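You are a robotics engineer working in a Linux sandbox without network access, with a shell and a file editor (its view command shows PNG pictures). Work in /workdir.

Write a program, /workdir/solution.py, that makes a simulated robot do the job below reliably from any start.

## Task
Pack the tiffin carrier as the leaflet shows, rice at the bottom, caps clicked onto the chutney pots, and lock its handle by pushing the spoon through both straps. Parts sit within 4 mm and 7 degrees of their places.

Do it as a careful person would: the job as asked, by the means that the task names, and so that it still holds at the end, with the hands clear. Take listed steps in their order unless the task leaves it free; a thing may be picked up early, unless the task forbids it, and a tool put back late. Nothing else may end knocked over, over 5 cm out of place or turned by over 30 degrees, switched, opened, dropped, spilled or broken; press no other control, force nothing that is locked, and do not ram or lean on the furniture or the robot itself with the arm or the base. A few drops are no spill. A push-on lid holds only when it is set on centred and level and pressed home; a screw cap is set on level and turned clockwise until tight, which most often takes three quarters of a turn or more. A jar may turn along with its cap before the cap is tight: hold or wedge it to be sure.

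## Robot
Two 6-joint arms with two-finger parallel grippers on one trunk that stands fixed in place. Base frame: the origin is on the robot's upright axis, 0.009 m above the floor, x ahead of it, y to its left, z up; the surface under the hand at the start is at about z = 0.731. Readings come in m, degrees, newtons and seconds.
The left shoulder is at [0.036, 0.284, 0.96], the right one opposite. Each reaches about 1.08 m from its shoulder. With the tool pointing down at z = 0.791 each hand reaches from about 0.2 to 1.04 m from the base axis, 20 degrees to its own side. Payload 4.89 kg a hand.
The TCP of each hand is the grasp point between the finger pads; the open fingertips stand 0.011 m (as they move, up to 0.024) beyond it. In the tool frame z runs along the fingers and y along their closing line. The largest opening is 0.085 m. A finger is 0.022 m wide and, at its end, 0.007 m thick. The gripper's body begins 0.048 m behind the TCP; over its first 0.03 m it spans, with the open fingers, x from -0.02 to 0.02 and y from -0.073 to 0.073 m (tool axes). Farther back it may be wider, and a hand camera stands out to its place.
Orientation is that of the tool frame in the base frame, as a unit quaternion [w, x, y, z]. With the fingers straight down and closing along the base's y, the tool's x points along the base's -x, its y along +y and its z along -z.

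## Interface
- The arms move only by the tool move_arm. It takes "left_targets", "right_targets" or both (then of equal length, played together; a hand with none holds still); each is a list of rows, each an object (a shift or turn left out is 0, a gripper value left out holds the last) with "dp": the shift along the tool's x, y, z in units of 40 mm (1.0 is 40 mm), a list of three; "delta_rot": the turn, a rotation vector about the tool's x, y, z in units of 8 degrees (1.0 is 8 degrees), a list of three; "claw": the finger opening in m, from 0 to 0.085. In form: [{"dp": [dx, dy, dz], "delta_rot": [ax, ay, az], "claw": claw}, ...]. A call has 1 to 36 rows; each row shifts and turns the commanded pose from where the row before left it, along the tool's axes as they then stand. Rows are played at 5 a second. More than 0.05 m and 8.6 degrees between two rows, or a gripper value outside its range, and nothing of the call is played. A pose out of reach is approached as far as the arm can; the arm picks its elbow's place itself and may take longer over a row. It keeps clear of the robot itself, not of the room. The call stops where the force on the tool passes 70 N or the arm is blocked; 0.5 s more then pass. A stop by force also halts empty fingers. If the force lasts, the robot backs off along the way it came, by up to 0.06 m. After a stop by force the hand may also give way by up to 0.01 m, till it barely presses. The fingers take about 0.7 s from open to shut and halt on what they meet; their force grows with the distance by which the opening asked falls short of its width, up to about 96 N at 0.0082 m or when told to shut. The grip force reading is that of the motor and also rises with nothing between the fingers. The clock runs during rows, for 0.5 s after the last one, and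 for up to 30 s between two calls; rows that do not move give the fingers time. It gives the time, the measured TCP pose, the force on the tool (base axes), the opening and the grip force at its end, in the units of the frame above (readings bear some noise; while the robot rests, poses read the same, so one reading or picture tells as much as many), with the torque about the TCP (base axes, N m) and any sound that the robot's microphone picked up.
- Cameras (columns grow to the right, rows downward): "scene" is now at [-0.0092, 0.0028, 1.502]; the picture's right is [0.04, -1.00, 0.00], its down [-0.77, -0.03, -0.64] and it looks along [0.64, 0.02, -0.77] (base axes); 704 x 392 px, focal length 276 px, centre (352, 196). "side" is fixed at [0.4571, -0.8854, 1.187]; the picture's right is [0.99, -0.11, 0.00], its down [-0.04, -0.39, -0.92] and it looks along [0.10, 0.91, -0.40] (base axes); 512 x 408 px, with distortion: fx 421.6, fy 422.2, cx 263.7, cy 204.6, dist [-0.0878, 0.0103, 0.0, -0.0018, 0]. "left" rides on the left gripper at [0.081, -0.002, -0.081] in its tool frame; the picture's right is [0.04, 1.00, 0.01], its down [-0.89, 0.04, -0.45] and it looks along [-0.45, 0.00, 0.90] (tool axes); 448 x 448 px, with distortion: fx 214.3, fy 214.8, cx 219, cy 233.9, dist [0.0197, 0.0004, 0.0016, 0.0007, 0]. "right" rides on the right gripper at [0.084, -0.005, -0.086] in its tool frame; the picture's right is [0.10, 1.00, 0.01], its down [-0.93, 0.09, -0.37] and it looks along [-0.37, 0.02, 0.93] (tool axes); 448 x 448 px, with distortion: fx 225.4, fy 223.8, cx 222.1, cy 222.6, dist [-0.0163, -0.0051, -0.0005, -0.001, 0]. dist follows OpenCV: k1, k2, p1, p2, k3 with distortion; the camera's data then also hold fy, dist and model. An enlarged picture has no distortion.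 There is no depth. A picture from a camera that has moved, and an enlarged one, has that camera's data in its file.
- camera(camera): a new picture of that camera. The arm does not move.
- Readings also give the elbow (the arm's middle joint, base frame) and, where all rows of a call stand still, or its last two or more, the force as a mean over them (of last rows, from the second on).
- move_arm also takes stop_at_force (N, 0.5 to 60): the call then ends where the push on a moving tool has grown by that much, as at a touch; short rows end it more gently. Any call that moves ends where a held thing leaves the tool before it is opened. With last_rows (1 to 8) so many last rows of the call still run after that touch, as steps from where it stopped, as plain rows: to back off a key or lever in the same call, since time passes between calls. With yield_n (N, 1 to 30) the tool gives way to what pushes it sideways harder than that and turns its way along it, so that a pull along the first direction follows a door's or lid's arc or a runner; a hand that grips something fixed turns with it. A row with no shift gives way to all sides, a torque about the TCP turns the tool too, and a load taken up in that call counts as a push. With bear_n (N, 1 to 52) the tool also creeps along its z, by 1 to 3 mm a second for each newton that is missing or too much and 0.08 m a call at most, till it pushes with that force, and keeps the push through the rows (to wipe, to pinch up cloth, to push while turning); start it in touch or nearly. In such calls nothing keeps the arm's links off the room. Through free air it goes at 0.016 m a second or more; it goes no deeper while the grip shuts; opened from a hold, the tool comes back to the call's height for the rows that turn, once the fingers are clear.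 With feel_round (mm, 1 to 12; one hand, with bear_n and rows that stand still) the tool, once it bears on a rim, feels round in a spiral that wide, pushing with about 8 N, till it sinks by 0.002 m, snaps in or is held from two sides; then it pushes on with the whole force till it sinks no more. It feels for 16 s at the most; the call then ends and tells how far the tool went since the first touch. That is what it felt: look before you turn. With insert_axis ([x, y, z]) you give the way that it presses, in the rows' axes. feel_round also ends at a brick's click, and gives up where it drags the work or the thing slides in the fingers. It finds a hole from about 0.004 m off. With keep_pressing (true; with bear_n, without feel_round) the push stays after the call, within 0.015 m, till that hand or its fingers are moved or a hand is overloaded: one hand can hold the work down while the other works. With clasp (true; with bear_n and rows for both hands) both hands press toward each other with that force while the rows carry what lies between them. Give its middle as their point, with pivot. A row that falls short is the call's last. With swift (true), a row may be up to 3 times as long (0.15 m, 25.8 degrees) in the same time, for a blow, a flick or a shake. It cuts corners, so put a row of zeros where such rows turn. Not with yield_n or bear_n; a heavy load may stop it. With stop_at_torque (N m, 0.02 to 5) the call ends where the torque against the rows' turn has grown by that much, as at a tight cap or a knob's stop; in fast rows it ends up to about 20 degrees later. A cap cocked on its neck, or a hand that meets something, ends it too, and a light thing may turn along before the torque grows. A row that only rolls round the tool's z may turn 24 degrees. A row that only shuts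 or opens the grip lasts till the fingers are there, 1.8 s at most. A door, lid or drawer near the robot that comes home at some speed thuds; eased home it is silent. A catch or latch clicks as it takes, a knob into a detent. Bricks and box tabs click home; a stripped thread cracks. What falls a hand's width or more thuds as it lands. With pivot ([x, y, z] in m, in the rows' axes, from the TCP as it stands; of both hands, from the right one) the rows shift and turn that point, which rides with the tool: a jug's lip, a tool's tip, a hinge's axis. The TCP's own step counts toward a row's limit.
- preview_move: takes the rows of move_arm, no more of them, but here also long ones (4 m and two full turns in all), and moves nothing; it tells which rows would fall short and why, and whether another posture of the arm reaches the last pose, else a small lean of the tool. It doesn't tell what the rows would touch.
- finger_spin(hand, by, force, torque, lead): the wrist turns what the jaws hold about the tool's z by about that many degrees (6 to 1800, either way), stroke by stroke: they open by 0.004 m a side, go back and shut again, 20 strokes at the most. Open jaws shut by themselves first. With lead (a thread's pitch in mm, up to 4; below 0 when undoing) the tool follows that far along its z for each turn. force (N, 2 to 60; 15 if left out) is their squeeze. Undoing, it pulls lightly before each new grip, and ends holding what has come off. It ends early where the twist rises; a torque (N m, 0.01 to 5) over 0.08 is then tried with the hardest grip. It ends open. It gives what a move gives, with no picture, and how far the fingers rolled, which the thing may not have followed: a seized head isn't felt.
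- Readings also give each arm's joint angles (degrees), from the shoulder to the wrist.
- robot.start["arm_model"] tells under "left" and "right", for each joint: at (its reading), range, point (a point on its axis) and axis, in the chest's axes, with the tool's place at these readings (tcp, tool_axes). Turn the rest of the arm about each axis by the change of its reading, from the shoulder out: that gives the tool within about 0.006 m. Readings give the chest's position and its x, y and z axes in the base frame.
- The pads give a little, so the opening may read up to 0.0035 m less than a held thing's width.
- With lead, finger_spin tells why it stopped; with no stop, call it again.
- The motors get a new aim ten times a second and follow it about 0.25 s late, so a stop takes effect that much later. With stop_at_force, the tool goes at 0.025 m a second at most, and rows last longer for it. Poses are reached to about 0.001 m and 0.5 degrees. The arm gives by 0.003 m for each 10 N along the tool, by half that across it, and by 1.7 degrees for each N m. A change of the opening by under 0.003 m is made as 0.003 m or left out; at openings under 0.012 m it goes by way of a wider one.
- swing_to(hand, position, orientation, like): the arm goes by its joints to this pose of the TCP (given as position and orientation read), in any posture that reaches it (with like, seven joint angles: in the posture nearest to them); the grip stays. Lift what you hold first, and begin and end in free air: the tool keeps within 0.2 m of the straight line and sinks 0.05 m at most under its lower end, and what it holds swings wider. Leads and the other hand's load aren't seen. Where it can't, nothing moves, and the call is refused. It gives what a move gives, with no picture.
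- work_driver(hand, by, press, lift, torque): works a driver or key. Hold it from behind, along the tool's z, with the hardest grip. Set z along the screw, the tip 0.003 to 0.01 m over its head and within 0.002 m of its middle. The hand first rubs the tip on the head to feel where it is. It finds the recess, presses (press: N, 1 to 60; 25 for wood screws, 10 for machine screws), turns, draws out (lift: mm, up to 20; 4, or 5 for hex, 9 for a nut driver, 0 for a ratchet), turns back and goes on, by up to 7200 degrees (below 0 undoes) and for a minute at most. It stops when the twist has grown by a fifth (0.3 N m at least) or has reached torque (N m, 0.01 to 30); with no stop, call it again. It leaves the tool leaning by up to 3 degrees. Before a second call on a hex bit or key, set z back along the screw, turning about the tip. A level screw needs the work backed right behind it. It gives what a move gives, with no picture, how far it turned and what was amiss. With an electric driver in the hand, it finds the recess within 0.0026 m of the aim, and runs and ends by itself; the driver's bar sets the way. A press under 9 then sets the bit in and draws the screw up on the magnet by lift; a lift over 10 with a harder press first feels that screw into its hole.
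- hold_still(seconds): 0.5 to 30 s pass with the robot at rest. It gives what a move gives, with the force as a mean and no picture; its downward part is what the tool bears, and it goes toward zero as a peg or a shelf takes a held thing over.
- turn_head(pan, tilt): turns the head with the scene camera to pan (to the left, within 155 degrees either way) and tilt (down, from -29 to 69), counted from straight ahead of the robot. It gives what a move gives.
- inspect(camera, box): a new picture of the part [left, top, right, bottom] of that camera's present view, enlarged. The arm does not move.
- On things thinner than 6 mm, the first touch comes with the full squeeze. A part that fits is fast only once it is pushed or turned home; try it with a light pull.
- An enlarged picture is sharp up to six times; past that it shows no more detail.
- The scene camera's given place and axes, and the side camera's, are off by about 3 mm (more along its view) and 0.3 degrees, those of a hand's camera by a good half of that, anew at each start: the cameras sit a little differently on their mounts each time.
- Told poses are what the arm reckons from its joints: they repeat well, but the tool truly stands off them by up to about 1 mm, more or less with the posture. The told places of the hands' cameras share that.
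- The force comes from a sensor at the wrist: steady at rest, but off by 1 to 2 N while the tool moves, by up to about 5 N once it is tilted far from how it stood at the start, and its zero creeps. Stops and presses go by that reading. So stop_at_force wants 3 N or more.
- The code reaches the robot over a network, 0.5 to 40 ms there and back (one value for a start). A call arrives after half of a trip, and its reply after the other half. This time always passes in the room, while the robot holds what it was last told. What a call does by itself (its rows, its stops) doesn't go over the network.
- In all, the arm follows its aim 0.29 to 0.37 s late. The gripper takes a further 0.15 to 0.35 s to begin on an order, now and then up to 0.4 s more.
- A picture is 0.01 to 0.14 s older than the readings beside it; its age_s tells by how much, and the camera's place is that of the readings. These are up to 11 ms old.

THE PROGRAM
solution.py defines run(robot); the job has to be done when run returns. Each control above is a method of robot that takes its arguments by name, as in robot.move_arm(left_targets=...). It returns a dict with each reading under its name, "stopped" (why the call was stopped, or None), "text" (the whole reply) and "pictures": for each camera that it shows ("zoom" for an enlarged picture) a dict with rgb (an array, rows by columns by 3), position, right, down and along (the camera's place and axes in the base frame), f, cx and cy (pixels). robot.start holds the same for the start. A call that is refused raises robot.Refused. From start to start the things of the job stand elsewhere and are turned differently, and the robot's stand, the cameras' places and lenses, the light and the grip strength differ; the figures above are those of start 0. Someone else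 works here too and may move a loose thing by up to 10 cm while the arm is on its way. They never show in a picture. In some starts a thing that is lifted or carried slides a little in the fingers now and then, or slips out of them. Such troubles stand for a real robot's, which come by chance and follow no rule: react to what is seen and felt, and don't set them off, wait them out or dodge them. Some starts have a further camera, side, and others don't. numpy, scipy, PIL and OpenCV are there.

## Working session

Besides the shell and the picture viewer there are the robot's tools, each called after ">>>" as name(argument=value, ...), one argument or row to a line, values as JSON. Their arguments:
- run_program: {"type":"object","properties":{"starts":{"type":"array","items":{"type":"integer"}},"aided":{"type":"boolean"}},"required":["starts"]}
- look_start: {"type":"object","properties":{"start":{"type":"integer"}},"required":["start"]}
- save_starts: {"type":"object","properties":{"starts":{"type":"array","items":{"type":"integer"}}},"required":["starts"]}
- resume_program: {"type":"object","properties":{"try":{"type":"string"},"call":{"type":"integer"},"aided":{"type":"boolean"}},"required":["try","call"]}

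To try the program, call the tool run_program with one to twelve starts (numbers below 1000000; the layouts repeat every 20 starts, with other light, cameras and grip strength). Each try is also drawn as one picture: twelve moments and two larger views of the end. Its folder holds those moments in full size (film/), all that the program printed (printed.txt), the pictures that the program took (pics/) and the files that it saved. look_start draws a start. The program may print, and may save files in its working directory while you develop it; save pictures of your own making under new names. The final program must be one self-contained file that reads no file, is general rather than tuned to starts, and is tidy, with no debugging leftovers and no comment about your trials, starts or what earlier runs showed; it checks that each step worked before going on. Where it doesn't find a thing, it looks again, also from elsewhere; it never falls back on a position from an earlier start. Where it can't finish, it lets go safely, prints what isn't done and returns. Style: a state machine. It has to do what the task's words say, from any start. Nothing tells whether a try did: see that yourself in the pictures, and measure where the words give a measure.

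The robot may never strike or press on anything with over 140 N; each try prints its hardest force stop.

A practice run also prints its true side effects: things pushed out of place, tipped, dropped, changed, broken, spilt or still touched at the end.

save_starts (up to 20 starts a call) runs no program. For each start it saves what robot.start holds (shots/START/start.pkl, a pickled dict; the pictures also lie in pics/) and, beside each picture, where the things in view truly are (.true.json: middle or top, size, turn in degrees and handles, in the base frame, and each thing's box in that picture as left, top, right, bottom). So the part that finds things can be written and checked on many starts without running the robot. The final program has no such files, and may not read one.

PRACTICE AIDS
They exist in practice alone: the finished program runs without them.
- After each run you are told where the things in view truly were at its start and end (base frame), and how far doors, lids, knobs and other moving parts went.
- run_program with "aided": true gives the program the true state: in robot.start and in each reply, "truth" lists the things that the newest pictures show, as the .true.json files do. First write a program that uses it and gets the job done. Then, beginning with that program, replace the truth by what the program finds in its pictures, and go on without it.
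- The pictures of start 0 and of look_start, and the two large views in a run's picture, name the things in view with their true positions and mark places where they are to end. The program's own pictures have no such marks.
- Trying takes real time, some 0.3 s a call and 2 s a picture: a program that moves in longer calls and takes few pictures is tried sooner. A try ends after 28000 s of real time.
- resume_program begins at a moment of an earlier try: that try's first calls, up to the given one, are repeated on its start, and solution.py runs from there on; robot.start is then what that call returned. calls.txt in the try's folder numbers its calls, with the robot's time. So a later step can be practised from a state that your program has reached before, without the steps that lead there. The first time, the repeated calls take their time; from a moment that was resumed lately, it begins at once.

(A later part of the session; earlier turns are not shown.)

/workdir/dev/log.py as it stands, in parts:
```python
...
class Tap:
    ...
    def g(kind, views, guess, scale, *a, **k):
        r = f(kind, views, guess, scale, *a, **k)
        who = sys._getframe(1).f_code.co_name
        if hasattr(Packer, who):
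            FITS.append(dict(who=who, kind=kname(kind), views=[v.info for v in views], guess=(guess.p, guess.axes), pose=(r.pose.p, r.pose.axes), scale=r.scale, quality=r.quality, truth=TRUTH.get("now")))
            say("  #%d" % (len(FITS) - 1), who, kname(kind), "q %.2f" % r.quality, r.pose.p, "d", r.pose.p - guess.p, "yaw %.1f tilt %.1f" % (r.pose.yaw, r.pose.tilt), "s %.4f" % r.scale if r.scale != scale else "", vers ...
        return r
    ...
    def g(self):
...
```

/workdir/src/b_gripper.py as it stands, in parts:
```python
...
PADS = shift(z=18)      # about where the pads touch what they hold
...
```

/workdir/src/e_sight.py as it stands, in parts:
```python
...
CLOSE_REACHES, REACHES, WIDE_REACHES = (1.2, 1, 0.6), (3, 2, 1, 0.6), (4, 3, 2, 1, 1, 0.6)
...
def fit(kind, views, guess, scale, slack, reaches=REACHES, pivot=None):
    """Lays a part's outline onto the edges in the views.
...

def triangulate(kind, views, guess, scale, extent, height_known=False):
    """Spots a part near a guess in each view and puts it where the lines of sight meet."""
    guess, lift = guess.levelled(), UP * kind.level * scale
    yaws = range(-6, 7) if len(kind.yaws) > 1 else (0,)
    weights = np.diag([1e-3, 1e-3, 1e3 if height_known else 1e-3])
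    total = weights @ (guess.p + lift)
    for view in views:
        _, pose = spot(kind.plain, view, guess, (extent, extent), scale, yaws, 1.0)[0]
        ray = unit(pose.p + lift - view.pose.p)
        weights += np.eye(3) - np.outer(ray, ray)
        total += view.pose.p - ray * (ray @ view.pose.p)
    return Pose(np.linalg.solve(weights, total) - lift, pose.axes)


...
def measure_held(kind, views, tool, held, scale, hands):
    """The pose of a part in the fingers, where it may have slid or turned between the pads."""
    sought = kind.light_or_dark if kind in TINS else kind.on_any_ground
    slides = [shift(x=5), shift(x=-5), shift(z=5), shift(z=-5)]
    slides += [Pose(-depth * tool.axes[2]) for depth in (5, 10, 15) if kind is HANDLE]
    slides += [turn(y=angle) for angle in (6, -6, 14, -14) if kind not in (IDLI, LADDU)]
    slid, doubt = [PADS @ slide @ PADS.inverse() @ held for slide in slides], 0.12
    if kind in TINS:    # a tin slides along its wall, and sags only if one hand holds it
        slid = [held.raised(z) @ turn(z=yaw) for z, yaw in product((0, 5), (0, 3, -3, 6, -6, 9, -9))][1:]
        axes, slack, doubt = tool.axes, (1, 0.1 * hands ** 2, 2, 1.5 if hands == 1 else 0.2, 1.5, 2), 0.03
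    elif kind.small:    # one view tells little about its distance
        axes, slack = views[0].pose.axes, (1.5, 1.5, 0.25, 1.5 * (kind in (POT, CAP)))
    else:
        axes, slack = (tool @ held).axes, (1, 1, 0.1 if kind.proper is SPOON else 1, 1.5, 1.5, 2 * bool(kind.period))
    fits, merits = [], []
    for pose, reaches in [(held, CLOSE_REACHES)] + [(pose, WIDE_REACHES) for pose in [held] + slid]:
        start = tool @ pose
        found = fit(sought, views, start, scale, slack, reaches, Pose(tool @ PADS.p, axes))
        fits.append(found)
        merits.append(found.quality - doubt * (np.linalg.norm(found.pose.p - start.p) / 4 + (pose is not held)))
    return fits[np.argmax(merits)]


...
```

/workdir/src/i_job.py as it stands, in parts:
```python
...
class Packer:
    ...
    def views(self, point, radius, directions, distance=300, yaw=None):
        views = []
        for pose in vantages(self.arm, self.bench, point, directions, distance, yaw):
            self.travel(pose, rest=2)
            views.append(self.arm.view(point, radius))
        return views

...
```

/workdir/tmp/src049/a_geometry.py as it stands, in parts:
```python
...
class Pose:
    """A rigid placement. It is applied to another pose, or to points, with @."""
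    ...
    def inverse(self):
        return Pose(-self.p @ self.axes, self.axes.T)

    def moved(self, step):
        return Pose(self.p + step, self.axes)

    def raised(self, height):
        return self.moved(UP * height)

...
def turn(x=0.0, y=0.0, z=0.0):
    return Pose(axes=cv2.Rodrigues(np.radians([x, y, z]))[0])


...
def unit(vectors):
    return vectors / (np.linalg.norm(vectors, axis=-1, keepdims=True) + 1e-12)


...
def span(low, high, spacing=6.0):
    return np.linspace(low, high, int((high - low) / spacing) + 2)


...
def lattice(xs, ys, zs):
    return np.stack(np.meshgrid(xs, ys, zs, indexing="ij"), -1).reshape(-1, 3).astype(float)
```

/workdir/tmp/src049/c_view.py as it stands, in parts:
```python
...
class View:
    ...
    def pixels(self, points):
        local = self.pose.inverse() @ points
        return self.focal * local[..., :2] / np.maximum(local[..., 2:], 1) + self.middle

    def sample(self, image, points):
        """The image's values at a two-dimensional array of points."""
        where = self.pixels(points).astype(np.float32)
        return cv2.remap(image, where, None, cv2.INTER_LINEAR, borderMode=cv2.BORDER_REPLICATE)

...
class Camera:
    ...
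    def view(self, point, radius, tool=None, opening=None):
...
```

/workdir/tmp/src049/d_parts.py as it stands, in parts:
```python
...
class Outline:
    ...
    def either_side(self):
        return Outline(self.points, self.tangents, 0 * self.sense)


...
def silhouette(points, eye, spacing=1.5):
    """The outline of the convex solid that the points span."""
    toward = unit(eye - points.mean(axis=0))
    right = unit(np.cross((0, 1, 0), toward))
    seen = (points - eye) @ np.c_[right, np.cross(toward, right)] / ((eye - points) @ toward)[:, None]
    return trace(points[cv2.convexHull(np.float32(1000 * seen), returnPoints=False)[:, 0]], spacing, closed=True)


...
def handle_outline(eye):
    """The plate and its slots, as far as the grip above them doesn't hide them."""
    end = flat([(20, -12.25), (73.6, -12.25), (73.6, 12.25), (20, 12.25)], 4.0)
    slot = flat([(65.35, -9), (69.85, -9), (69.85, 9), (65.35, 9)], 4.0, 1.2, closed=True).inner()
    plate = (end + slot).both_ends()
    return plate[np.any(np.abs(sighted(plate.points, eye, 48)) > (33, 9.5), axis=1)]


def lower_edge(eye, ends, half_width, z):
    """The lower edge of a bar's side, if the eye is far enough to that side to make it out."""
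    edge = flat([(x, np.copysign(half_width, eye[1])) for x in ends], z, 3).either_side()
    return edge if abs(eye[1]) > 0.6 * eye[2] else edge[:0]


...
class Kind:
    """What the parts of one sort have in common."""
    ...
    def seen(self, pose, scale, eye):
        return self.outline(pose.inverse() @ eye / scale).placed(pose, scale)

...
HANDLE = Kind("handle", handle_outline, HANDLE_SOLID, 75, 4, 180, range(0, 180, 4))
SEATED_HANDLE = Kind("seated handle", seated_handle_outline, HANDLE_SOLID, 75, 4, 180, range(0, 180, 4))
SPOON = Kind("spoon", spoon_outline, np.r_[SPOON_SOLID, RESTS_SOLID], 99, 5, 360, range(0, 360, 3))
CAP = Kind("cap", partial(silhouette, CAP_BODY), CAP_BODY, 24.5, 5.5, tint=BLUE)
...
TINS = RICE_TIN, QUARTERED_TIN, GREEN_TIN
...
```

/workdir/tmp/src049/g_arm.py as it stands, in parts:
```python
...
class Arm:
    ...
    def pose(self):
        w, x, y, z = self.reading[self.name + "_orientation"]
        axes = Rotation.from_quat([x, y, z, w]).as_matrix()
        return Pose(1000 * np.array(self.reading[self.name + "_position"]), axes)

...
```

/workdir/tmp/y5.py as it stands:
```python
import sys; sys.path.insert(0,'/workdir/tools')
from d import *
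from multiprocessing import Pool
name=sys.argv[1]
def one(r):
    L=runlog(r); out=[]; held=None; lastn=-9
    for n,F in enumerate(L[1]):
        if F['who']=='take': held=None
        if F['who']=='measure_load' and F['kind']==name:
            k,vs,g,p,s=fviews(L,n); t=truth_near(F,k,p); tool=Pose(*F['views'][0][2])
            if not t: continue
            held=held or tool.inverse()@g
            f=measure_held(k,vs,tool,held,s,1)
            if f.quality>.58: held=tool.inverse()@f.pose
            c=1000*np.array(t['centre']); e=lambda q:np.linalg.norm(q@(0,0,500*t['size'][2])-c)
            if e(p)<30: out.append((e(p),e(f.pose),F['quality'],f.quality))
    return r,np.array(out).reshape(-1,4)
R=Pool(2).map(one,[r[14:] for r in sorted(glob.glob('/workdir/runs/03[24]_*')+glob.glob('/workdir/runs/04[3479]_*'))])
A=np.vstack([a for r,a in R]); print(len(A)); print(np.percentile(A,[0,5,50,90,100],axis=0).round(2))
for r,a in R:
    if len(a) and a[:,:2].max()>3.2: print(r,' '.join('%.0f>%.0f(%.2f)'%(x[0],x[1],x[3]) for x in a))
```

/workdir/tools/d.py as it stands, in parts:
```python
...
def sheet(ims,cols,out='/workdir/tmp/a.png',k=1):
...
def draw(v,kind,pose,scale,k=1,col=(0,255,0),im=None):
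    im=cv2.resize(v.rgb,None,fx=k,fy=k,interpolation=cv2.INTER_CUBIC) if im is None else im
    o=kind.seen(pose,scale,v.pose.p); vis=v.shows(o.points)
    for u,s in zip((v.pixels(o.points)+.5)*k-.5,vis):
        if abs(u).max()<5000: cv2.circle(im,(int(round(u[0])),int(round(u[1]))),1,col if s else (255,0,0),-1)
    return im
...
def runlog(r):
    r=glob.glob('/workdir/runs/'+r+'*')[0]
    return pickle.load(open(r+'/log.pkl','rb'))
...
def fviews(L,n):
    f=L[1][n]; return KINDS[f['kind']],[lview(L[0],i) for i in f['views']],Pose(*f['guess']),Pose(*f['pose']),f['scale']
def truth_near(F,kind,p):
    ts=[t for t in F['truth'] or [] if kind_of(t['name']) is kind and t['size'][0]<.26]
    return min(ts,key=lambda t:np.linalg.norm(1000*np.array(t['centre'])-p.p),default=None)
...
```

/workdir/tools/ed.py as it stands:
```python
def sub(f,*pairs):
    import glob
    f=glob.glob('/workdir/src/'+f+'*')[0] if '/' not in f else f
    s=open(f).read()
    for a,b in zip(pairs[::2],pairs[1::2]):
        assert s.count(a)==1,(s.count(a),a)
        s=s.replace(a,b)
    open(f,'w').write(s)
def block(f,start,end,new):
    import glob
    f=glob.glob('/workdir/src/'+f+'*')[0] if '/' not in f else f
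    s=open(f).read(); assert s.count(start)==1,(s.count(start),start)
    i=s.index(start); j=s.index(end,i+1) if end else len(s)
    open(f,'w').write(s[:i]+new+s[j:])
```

```bash
cd /workdir && cat > tmp/y6.py <<'E'
import sys; sys.path.insert(0,'/workdir/tools')
from d import *
ims=[]
for run,n in (('049_start142',150),('044_start102',20),('032_start63',None)):
    L=runlog(run)
    n=n or [i for i,F in enumerate(L[1]) if F['who']=='measure_load' and F['kind']=='handle'][1]
    F=L[1][n]; k,vs,g,p,s=fviews(L,n); t=truth_near(F,k,p); tool=Pose(*F['views'][0][2]); held=tool.inverse()@g
    c=1000*np.array(t['centre']); e=lambda q:(q@(0,0,500*t['size'][2])-c).round(1)
    print(run,'guess err',e(g),t['tilt'],round(g.tilt,1))
    for st in [g.raised(-z) for z in (0,5,10,15)]+[g.moved(-e(g))]:
        f=fit(k.on_any_ground,vs,st,s,(1,1,1,1.5,1.5,2),WIDE_REACHES,Pose(tool@PADS.p,g.axes)); print('  ',e(st),'->',e(f.pose),'q %.2f'%f.quality,'tilt %.1f'%f.pose.tilt)
    ims.append(draw(vs[0],k,f.pose,s,2)[100:896,300:620])
    ims.append(draw(vs[0],k,measure_held(k,vs,tool,held,s,1).pose,s,2)[100:896,300:620])
sheet(ims,6,k=.8)
E
python tmp/y6.py
```

```text
049_start142 guess err [-2.1 -0.8 10.4] 17 14.5
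   [-2.1 -0.8 10.4] -> [-2.2  0.4 10.8] q 0.60 tilt 15.3
   [-2.1 -0.8  5.4] -> [-2.3  0.8  5. ] q 0.37 tilt 15.8
   [-2.1 -0.8  0.4] -> [-1.8  0.2  0.3] q 0.54 tilt 15.5
   [-2.1 -0.8 -4.6] -> [-1.4  0.7 -3.1] q 0.29 tilt 15.9
   [0. 0. 0.] -> [-1.2  0.8 -0.7] q 0.53 tilt 14.3
044_start102 guess err [-1.1  0.1  9.7] 4 0.2
   [-1.1  0.1  9.7] -> [-0.7  0.5  9.5] q 0.62 tilt 0.7
   [-1.1  0.1  4.7] -> [-0.8  1.1  4.3] q 0.73 tilt 1.7
   [-1.1  0.1 -0.3] -> [-0.7 -0.9 -1.1] q 0.52 tilt 0.6
   [-1.1  0.1 -5.3] -> [-0.1 -0.3 -7.1] q 0.66 tilt 1.0
   [ 0. -0. -0.] -> [-0.4 -0.9 -0.9] q 0.52 tilt 0.6
032_start63 guess err [-0.4 -0.9  5.3] 2 0.2
   [-0.4 -0.9  5.3] -> [-0.3 -1.3  5.8] q 0.77 tilt 0.2
   [-0.4 -0.9  0.3] -> [-0.3 -2.   1.4] q 0.85 tilt 0.9
   [-0.4 -0.9 -4.7] -> [-1.  -0.3 -5.1] q 0.66 tilt 0.8
   [-0.4 -0.9 -9.7] -> [-1.1 -1.  -9.9] q 0.58 tilt 0.8
   [-0. -0.  0.] -> [-0.4 -0.  -2.1] q 0.62 tilt 1.0
```

View /workdir/tmp/a.png

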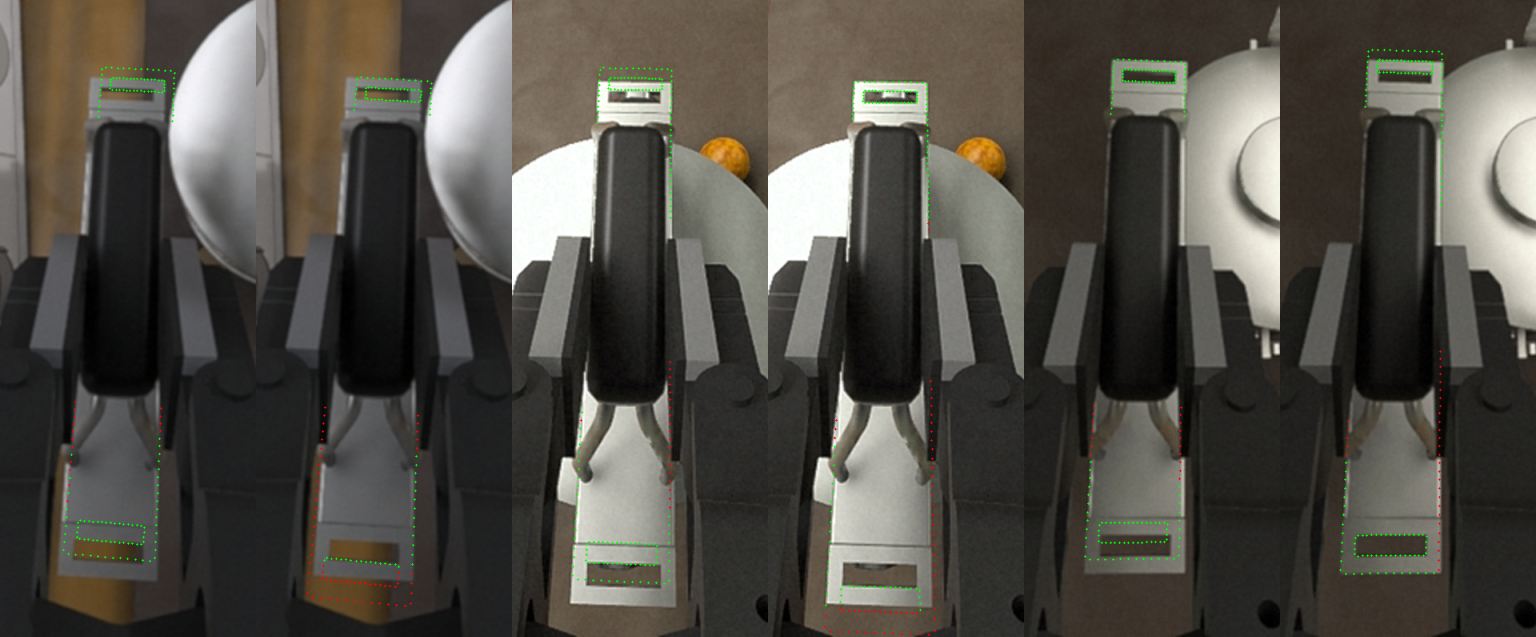

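```bash
cd /workdir && python - <<'E'
import sys; sys.path.insert(0,'/workdir/tools')
from ed import *
sub('d_','''def lower_edge(''','''GRIP_BAR = np.vstack([lattice((-x, x), (-y, y), (48.4 - z, 48.4 + z))
                      for x, y, z in ((31, 5, 4), (29, 7.8, 4), (29, 5, 6.8))])


def held_handle_outline(eye):
    return handle_outline(eye).either_side() + silhouette(GRIP_BAR, eye, 1.2).either_side()


def lower_edge(''','''SPOON = Kind("spoon"''','''HELD_HANDLE = replace(HANDLE, outline=held_handle_outline)
SPOON = Kind("spoon"''')
sub('e_','''    slides += [Pose(-depth * tool.axes[2]) for depth in (5, 10, 15) if kind is HANDLE]
''','',
'''def triangulate(''','''def likeliest(kind, view, scale, poses, most):
    """Those of many poses, all much alike, in which a part's outline lies best on the picture's edges."""
    outline = kind.seen(Pose(), scale, poses[0].inverse() @ view.pose.p)
    points = np.array([pose @ outline.points for pose in poses])
    along = unit(view.pixels(poses[0] @ (outline.points + outline.tangents)) - view.pixels(points[0]))
    rises = np.gradient(cv2.GaussianBlur(view.tones @ np.float32(kind.tint), (0, 0), 1))
    across = np.abs(view.sample(rises[0], points) * along[:, 0] - view.sample(rises[1], points) * along[:, 1])
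    return [poses[index] for index in np.argsort(-np.mean(across / (across + 4), axis=1))[:most]]


def triangulate(''',
'''    if kind in TINS:    # a tin slides''','''    if kind is HANDLE:  # its slots and ends are easily taken for one another
        sought, doubt = HELD_HANDLE, 0.02
        turned = [tool @ PADS @ turn(y=angle) @ PADS.inverse() @ held for angle in span(-15, 15, 1.2)]
        slides = lattice(span(-6, 6, 1.2), 0, span(-16, 6, 2)) @ (tool @ held).axes.T
        guesses = [tool @ held] + [pose.moved(slide) for pose, slide in product(turned, slides)]
        slid = [tool.inverse() @ pose for pose in likeliest(sought, views[0], scale, guesses, 8)]
    if kind in TINS:    # a tin slides''')
E
python tmp/y5.py handle
```

```text
160
[[ 0.08  0.09  0.55  0.74]
 [ 0.51  0.5   0.73  0.81]
 [ 1.57  1.42  0.9   0.89]
 [ 8.83  2.62  0.93  0.92]
 [15.    4.27  0.97  0.93]]
032_start63 2>2(0.90) 4>2(0.93) 3>2(0.89)
034_start68 2>2(0.92) 3>3(0.92) 2>2(0.91) 2>2(0.76) 3>2(0.92) 3>3(0.91) 2>2(0.78) 2>2(0.92) 8>2(0.91) 9>2(0.91) 2>2(0.92) 3>3(0.93) 2>2(0.92) 2>2(0.74) 2>2(0.91) 2>2(0.92) 2>2(0.80) 2>2(0.91) 2>2(0.91) 2>2(0.92) 1>2(0.79) 3>3(0.91) 2>2(0.92) 1>2(0.78) 3>2(0.92) 9>2(0.92) 9>2(0.91) 9>2(0.90) 10>2(0.91) 9>2(0.91)
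044_start102 1>1(0.91) 2>2(0.91) 9>1(0.88) 9>1(0.89) 9>1(0.91) 8>1(0.87)
047_start108 4>1(0.87) 4>1(0.91) 5>1(0.90)
049_start142 3>3(0.87) 10>3(0.89) 15>3(0.82) 15>2(0.78) 15>3(0.76) 14>4(0.87) 14>4(0.84) 14>3(0.83) 14>3(0.85) 14>3(0.86) 12>3(0.86) 2>3(0.89) 3>3(0.87) 3>3(0.84)
049_start146 3>3(0.85) 3>3(0.87) 3>3(0.86)
```

```bash
cd /workdir && wc -l src/*.py && cat tools/build.sh
```

```text
   106 src/a_geometry.py
    50 src/b_gripper.py
    60 src/c_view.py
   273 src/d_parts.py
   305 src/e_sight.py
   121 src/f_bench.py
   259 src/g_arm.py
   288 src/h_plan.py
   602 src/i_job.py
  2064 total
#!/bin/bash
# tools/build.sh [dev]
cd /workdir; cat src/*.py > solution.py
[ "$1" = dev ] && cat dev/log.py >> solution.py
python -c "import ast;ast.parse(open('/workdir/solution.py').read())" && python -c "import solution" && wc -l solution.py
```

```bash
cd /workdir && cat src/g_arm.py
```

```text
# -------------------------------------------------------------------------------------------------------- arms

class Arm:
    """One arm with its gripper and camera. While the other arm helps it to carry, both move as one."""

    ROW_SHIFT, ROW_TURN, ROWS_A_SECOND, ROWS_A_CALL = 40.0, 8.0, 5, 36
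    GIVE = 1.7                              # degrees for each newton metre on the tool
    ROOM_LEFT, ROOM_RIGHT = 535.0, 720.0    # how far the bench runs on beside the carrier
    BERTH = 170.0                           # how far camera and wrist stay from the other, parked hand
    ABREAST = 80.0                          # how far the left wrist stays left of the right one when both carry

    def __init__(self, robot, name):
        self.robot, self.name = robot, name
        self.side = 1 if name == "left" else -1
        self.reading = robot.start
        self.goal = self.pose
        self.row_axes = self.pose.axes
        self.camera = Camera(robot, name, self.pose)

        model = robot.start["arm_model"][name]
        joints, axes = 1000 * np.array(model["point"]), np.array(model["axis"])
        self.shoulder = joints[0] + 1000 * np.array(robot.start["chest position"])
        self.span = sum(np.linalg.norm(np.cross(joints[b] - joints[a], axes[1])) for a, b in ((1, 3), (3, 4)))
        self.wrist_aside = (joints[5] - joints[0]) @ axes[1]
        self.wrist_link = abs((joints[6] - joints[5]) @ axes[5])
        self.wrist = -UP * abs((1000 * np.array(model["tcp"]) - joints[5]) @ axes[6])
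        self.parking = down().moved(self.shoulder + (440, self.wrist_aside, 220))
        self.neighbour = self.parking.p * (1, -1, 1)
        self.board = turn(z=90)
        self.other = None
        self.helpers = {}       # the arm that helps, with its tool's pose in this tool's frame
        self.margin = 0.0       # how much it keeps in hand of its reach and of its room
        self.clicked = False

    # ---- readings

    @property
    def pose(self):
        w, x, y, z = self.reading[self.name + "_orientation"]
        axes = Rotation.from_quat([x, y, z, w]).as_matrix()
        return Pose(1000 * np.array(self.reading[self.name + "_position"]), axes)

    @property
    def opening(self):
        return min(1000 * self.reading[self.name + "_gripper_width"], WIDE_OPEN)

    @property
    def squeeze(self):
        return self.reading[self.name + "_grip_force"]

    @property
    def touched(self):
        return "force" in str(self.reading["stopped"])

    @property
    def mishap(self):
        if "left the tool" in str(self.reading["stopped"]):
            return Trouble("it slipped")
        return Trouble(f"the {self.name} arm did not get where it was sent")

    # ---- reach

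    @property
    def team(self):
        return {self: Pose(), **self.helpers}

    def hands(self, tool):
        """Each arm that goes along to a tool pose, with the pose of its own tool."""
        return {arm: tool @ offset for arm, offset in self.team.items()}

    def helped_by(self, helpers):
        """A stand-in for this arm to plan with, which leaves a margin for the load to shift."""
        arm = copy(self)
        arm.helpers, arm.margin = helpers, 12.0
        return arm

    def posture(self, tool):
        """The arm's heading at a tool pose, the tool's turn against that, and where the forearm ends."""
        wrist = tool @ self.wrist - self.shoulder
        heading = np.arctan2(wrist[1], wrist[0]) - np.arcsin(np.clip(self.wrist_aside / np.hypot(*wrist[:2]), -1, 1))
        across = np.array([-np.sin(heading), np.cos(heading), 0])
        joint = wrist - self.wrist_link * unit(np.cross(tool.axes[:, 2], across)) - self.wrist_aside * across
        return np.degrees(heading), wrap((tool @ turn(y=180)).yaw - np.degrees(heading)), joint

    def yaw(self, tool):
        """The tool's turn about the upright, counted the way round that the wrist turns."""
        return sum(self.posture(tool)[:2])

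    def leeway(self, tool):
        """How far a pose lies within the joints' ranges and keeps the arm off the walls."""
        _, twist, joint = self.posture(tool)
        aside = (self.board.inverse() @ (self.shoulder + joint))[0]
        return min(2 * (155 - abs(twist)), np.hypot(*joint[:2]) - 130, self.span - 12 - np.linalg.norm(joint),
                   self.ROOM_LEFT - aside, self.ROOM_RIGHT + aside)

    def reaches(self, tool):
        """Whether a pose is in range and keeps the arms off each other."""
        hands = self.hands(tool).items()
        if self.helpers:
            room = (sum(arm.side * (pose @ arm.wrist)[1] for arm, pose in hands) - self.ABREAST) / 2
        else:
            gaps = tool @ [self.camera.mount.p, self.wrist] - self.neighbour
            room = np.hypot(apart(gaps, 0), np.minimum(gaps[:, 2], 0)).min() - self.BERTH
        return room > self.margin and all(arm.leeway(pose) > self.margin for arm, pose in hands)

    def strain(self, tool):
        """A cost that grows as the hand leans, above all sideways, where the wrist's axes fall into line."""
        across = turn(z=self.posture(tool)[0]).axes[:, 1]
        sideways = abs(tool.axes[:, 2] @ across)
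        wound_up = tool.axes[:, 0] @ unit(np.cross(tool.axes[:, 2], across))
        if tool.axes[2, 2] > 0.2 or sideways > 0.82 or wound_up > 0.75 or self.leeway(tool) < 20:
            return np.inf
        return (1 + tool.axes[2, 2]) ** 2 + sideways ** 4 + 0.1 * wound_up

    def lowest(self, tool):
        """The height of the underside of hand and wrist."""
        forearm = self.shoulder + self.posture(tool)[2]
        return min(lowest_point(tool, 10), (tool @ self.wrist)[2] - 70, forearm[2] - 70)

    def turns_as_one(self, start, end):
        """Whether the wrists of both hands can turn the same way round from one pose to another."""
        return np.ptp([arm.yaw(end @ offset) - arm.yaw(start @ offset) for arm, offset in self.team.items()]) < 180

    def drawn_in(self, pose):
        """The pose, moved level towards the parking place until it is within reach."""
        inward = unit(sum(arm.parking.p - pose.p for arm in self.team) * (1, 1, 0))
        return next(filter(self.reaches, (pose.moved(way * inward) for way in range(0, 200, 10))), pose)

    # ---- moves

    def steps(self, start, end, speed):
        """Poses along a straight line, one a row, turning the way round that the wrist allows."""
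        yaws = self.yaw(start), self.yaw(end)
        leans = [(down(yaw).inverse() @ pose).rotation for pose, yaw in zip((start, end), yaws)]
        swing = abs(yaws[1] - yaws[0]) + np.linalg.norm(leans[1] - leans[0])
        count = int(max(np.linalg.norm(end.p - start.p) * self.ROWS_A_SECOND / speed,
                        swing * len(self.team) / self.ROW_TURN)) + 1
        line = np.linspace(np.r_[start.p, leans[0], yaws[0]], np.r_[end.p, leans[1], yaws[1]], count + 1)
        return [(down(at[6]) @ turn(*at[3:6])).moved(at[:3]) for at in line[1:]]

    def row_to(self, pose, opening):
        """The row that takes the goal to a pose. The robot rounds each row, so the next makes up for that."""
        step = np.round((pose.p - self.goal.p) @ self.row_axes, 1)
        twist = np.round((self.goal.inverse() @ pose).rotation, 2)
        self.goal = self.goal.moved(self.row_axes @ step) @ turn(*twist)
        self.row_axes = self.row_axes @ turn(*twist).axes
        row = {"dp": (step / self.ROW_SHIFT).tolist(), "delta_rot": (twist / self.ROW_TURN).tolist()}
        return row if opening is None else {**row, "claw": float(np.clip(opening, 0, WIDE_OPEN)) / 1000}

    def play(self, *rows, **options):
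        """Plays a list of rows, or one for each hand, and tells whether they ran to their end."""
        targets = {arm.name + "_targets": own for arm, own in zip(self.team, cycle(rows))}
        reading = self.robot.move_arm(**targets, **options)
        for arm in self.team:
            arm.reading = reading
        self.clicked |= "snap" in reading["text"].partition("heard:")[2]
        return not reading["stopped"] and "out of reach" not in reading["text"]

    def catch_up(self, turned=False):
        """Lets the next rows count from where the hands truly are."""
        for arm in self.team:
            if turned:
                arm.row_axes = (turn(*-self.GIVE * np.array(arm.reading[arm.name + "_torque"])) @ arm.pose).axes
            arm.goal = Pose(arm.pose.p, arm.row_axes if turned else arm.goal.axes)

    def try_move(self, *poses, speed=200.0, opening=None, rest=1, **options):
        """Moves through the poses and tells whether the hand got there."""
        path = [self.goal]
        for pose in poses:
            path += self.steps(path[-1], pose, speed)
        path += path[-1:] * rest
        for first in range(1, len(path), self.ROWS_A_CALL):
            rows = [[arm.row_to(pose @ offset, opening) for pose in path[first:first + self.ROWS_A_CALL]]
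                    for arm, offset in self.team.items()]
            if not self.play(*rows, **options):
                turning = np.abs([row["delta_rot"] for row in rows[0]]).sum() * self.ROW_TURN > 0.2
                self.catch_up(turning or len(rows) > 1 or not self.touched)
                return False
        return True

    def move(self, *poses, **options):
        """Moves through the poses into free air, and makes sure by the reading that the hand is there."""
        for way in (poses, poses[-1:], poses[-1:]):
            if not self.try_move(*way, **options):
                break
            if all(np.linalg.norm(arm.pose.p - arm.goal.p) < 4 for arm in self.team):
                return
            self.catch_up()
        raise self.mishap

    def travel(self, pose, speed=200.0, **options):
        """Moves through free air on a way that stays within reach."""
        self.move(*map(self.drawn_in, self.steps(self.goal, pose, speed)[:-1]), pose, speed=speed, **options)

    def settle(self, pose):
        """Goes to a pose close by, unless something is in the way, making up for what the arm stands off its goal."""
        for arm in self.team:
            arm.goal = arm.pose
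        if self.squeeze > 5:    # hands that hold the same thing must stay as they are to each other
            self.helpers = {helper: self.pose.inverse() @ helper.pose for helper in self.helpers}
        if not (self.try_move(pose, speed=24, rest=2, stop_at_force=4) or self.touched):
            raise self.mishap

    def feel(self, pose, force, speed=20.0, near=0.0):
        """Moves until the hand meets something that doesn't give; returns how far short of the pose it is."""
        short = np.inf
        while not self.try_move(pose, speed=speed, stop_at_force=force):
            before, short = short, np.linalg.norm(pose.p - self.pose.p)
            if not self.touched:
                raise self.mishap
            if short < near or short > before - 0.7:
                return short
        return 0.0

    def standing_off(self, tool, helping):
        """A helping hand's pose, moved away from this hand's."""
        return helping.moved(70 * unit((helping @ self.wrist - tool @ self.wrist) * (1, 1, 0)))

    def join(self, helper, offset, tool, opening):
        """Brings both hands from their parking places to a pose, first the one on whose side of the bench it is."""
        self.travel(self.parking)
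        stations = {self: tool, helper: helper.drawn_in(self.standing_off(tool, tool @ offset))}
        for arm in sorted(stations, key=lambda arm: apart(arm.parking.p, tool.p)):
            arm.travel(stations[arm], opening=opening)
        helper.move(tool @ offset, speed=80)
        self.helpers = {helper: offset}

    def part_ways(self):
        helpers, self.helpers = self.helpers, {}
        for helper in helpers:
            helper.move(helper.drawn_in(self.standing_off(self.goal, helper.goal)), speed=80)
            helper.travel(helper.parking)

    # ---- fingers and camera

    def claw(self, opening):
        self.play([{"claw": float(np.clip(opening, 0, WIDE_OPEN)) / 1000}, {}, {}])

    def pinches(self):
        """Whether the fingers press on something. A light touch takes several readings to tell."""
        forces = [] if self.reading["stopped"] else [self.squeeze]
        while len(forces) < 3 and sum(forces) < 1.05:
            self.play([{}])
            forces.append(self.squeeze)
        return sum(forces) > 1.05 and any(arm.opening > 1.5 for arm in self.team)

    def spans(self, width):
        return all(abs(arm.opening - width) < min(4.5, 0.7 * width) for arm in self.team)

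    def view(self, point, radius):
        return self.camera.view(point, radius, self.pose, self.opening)

    def viewpoint(self, point, direction, distance, yaw):
        """The pose whose camera sees a point, clear of the fingers, from a direction."""
        direction = unit(np.array(direction, float))
        lean = turn(*np.degrees(np.arccos(direction[2])) * unit(np.cross(UP, direction)))
        return (lean @ down(yaw, 8)).moved(point + distance * direction) @ Pose(-self.camera.mount.p)
```

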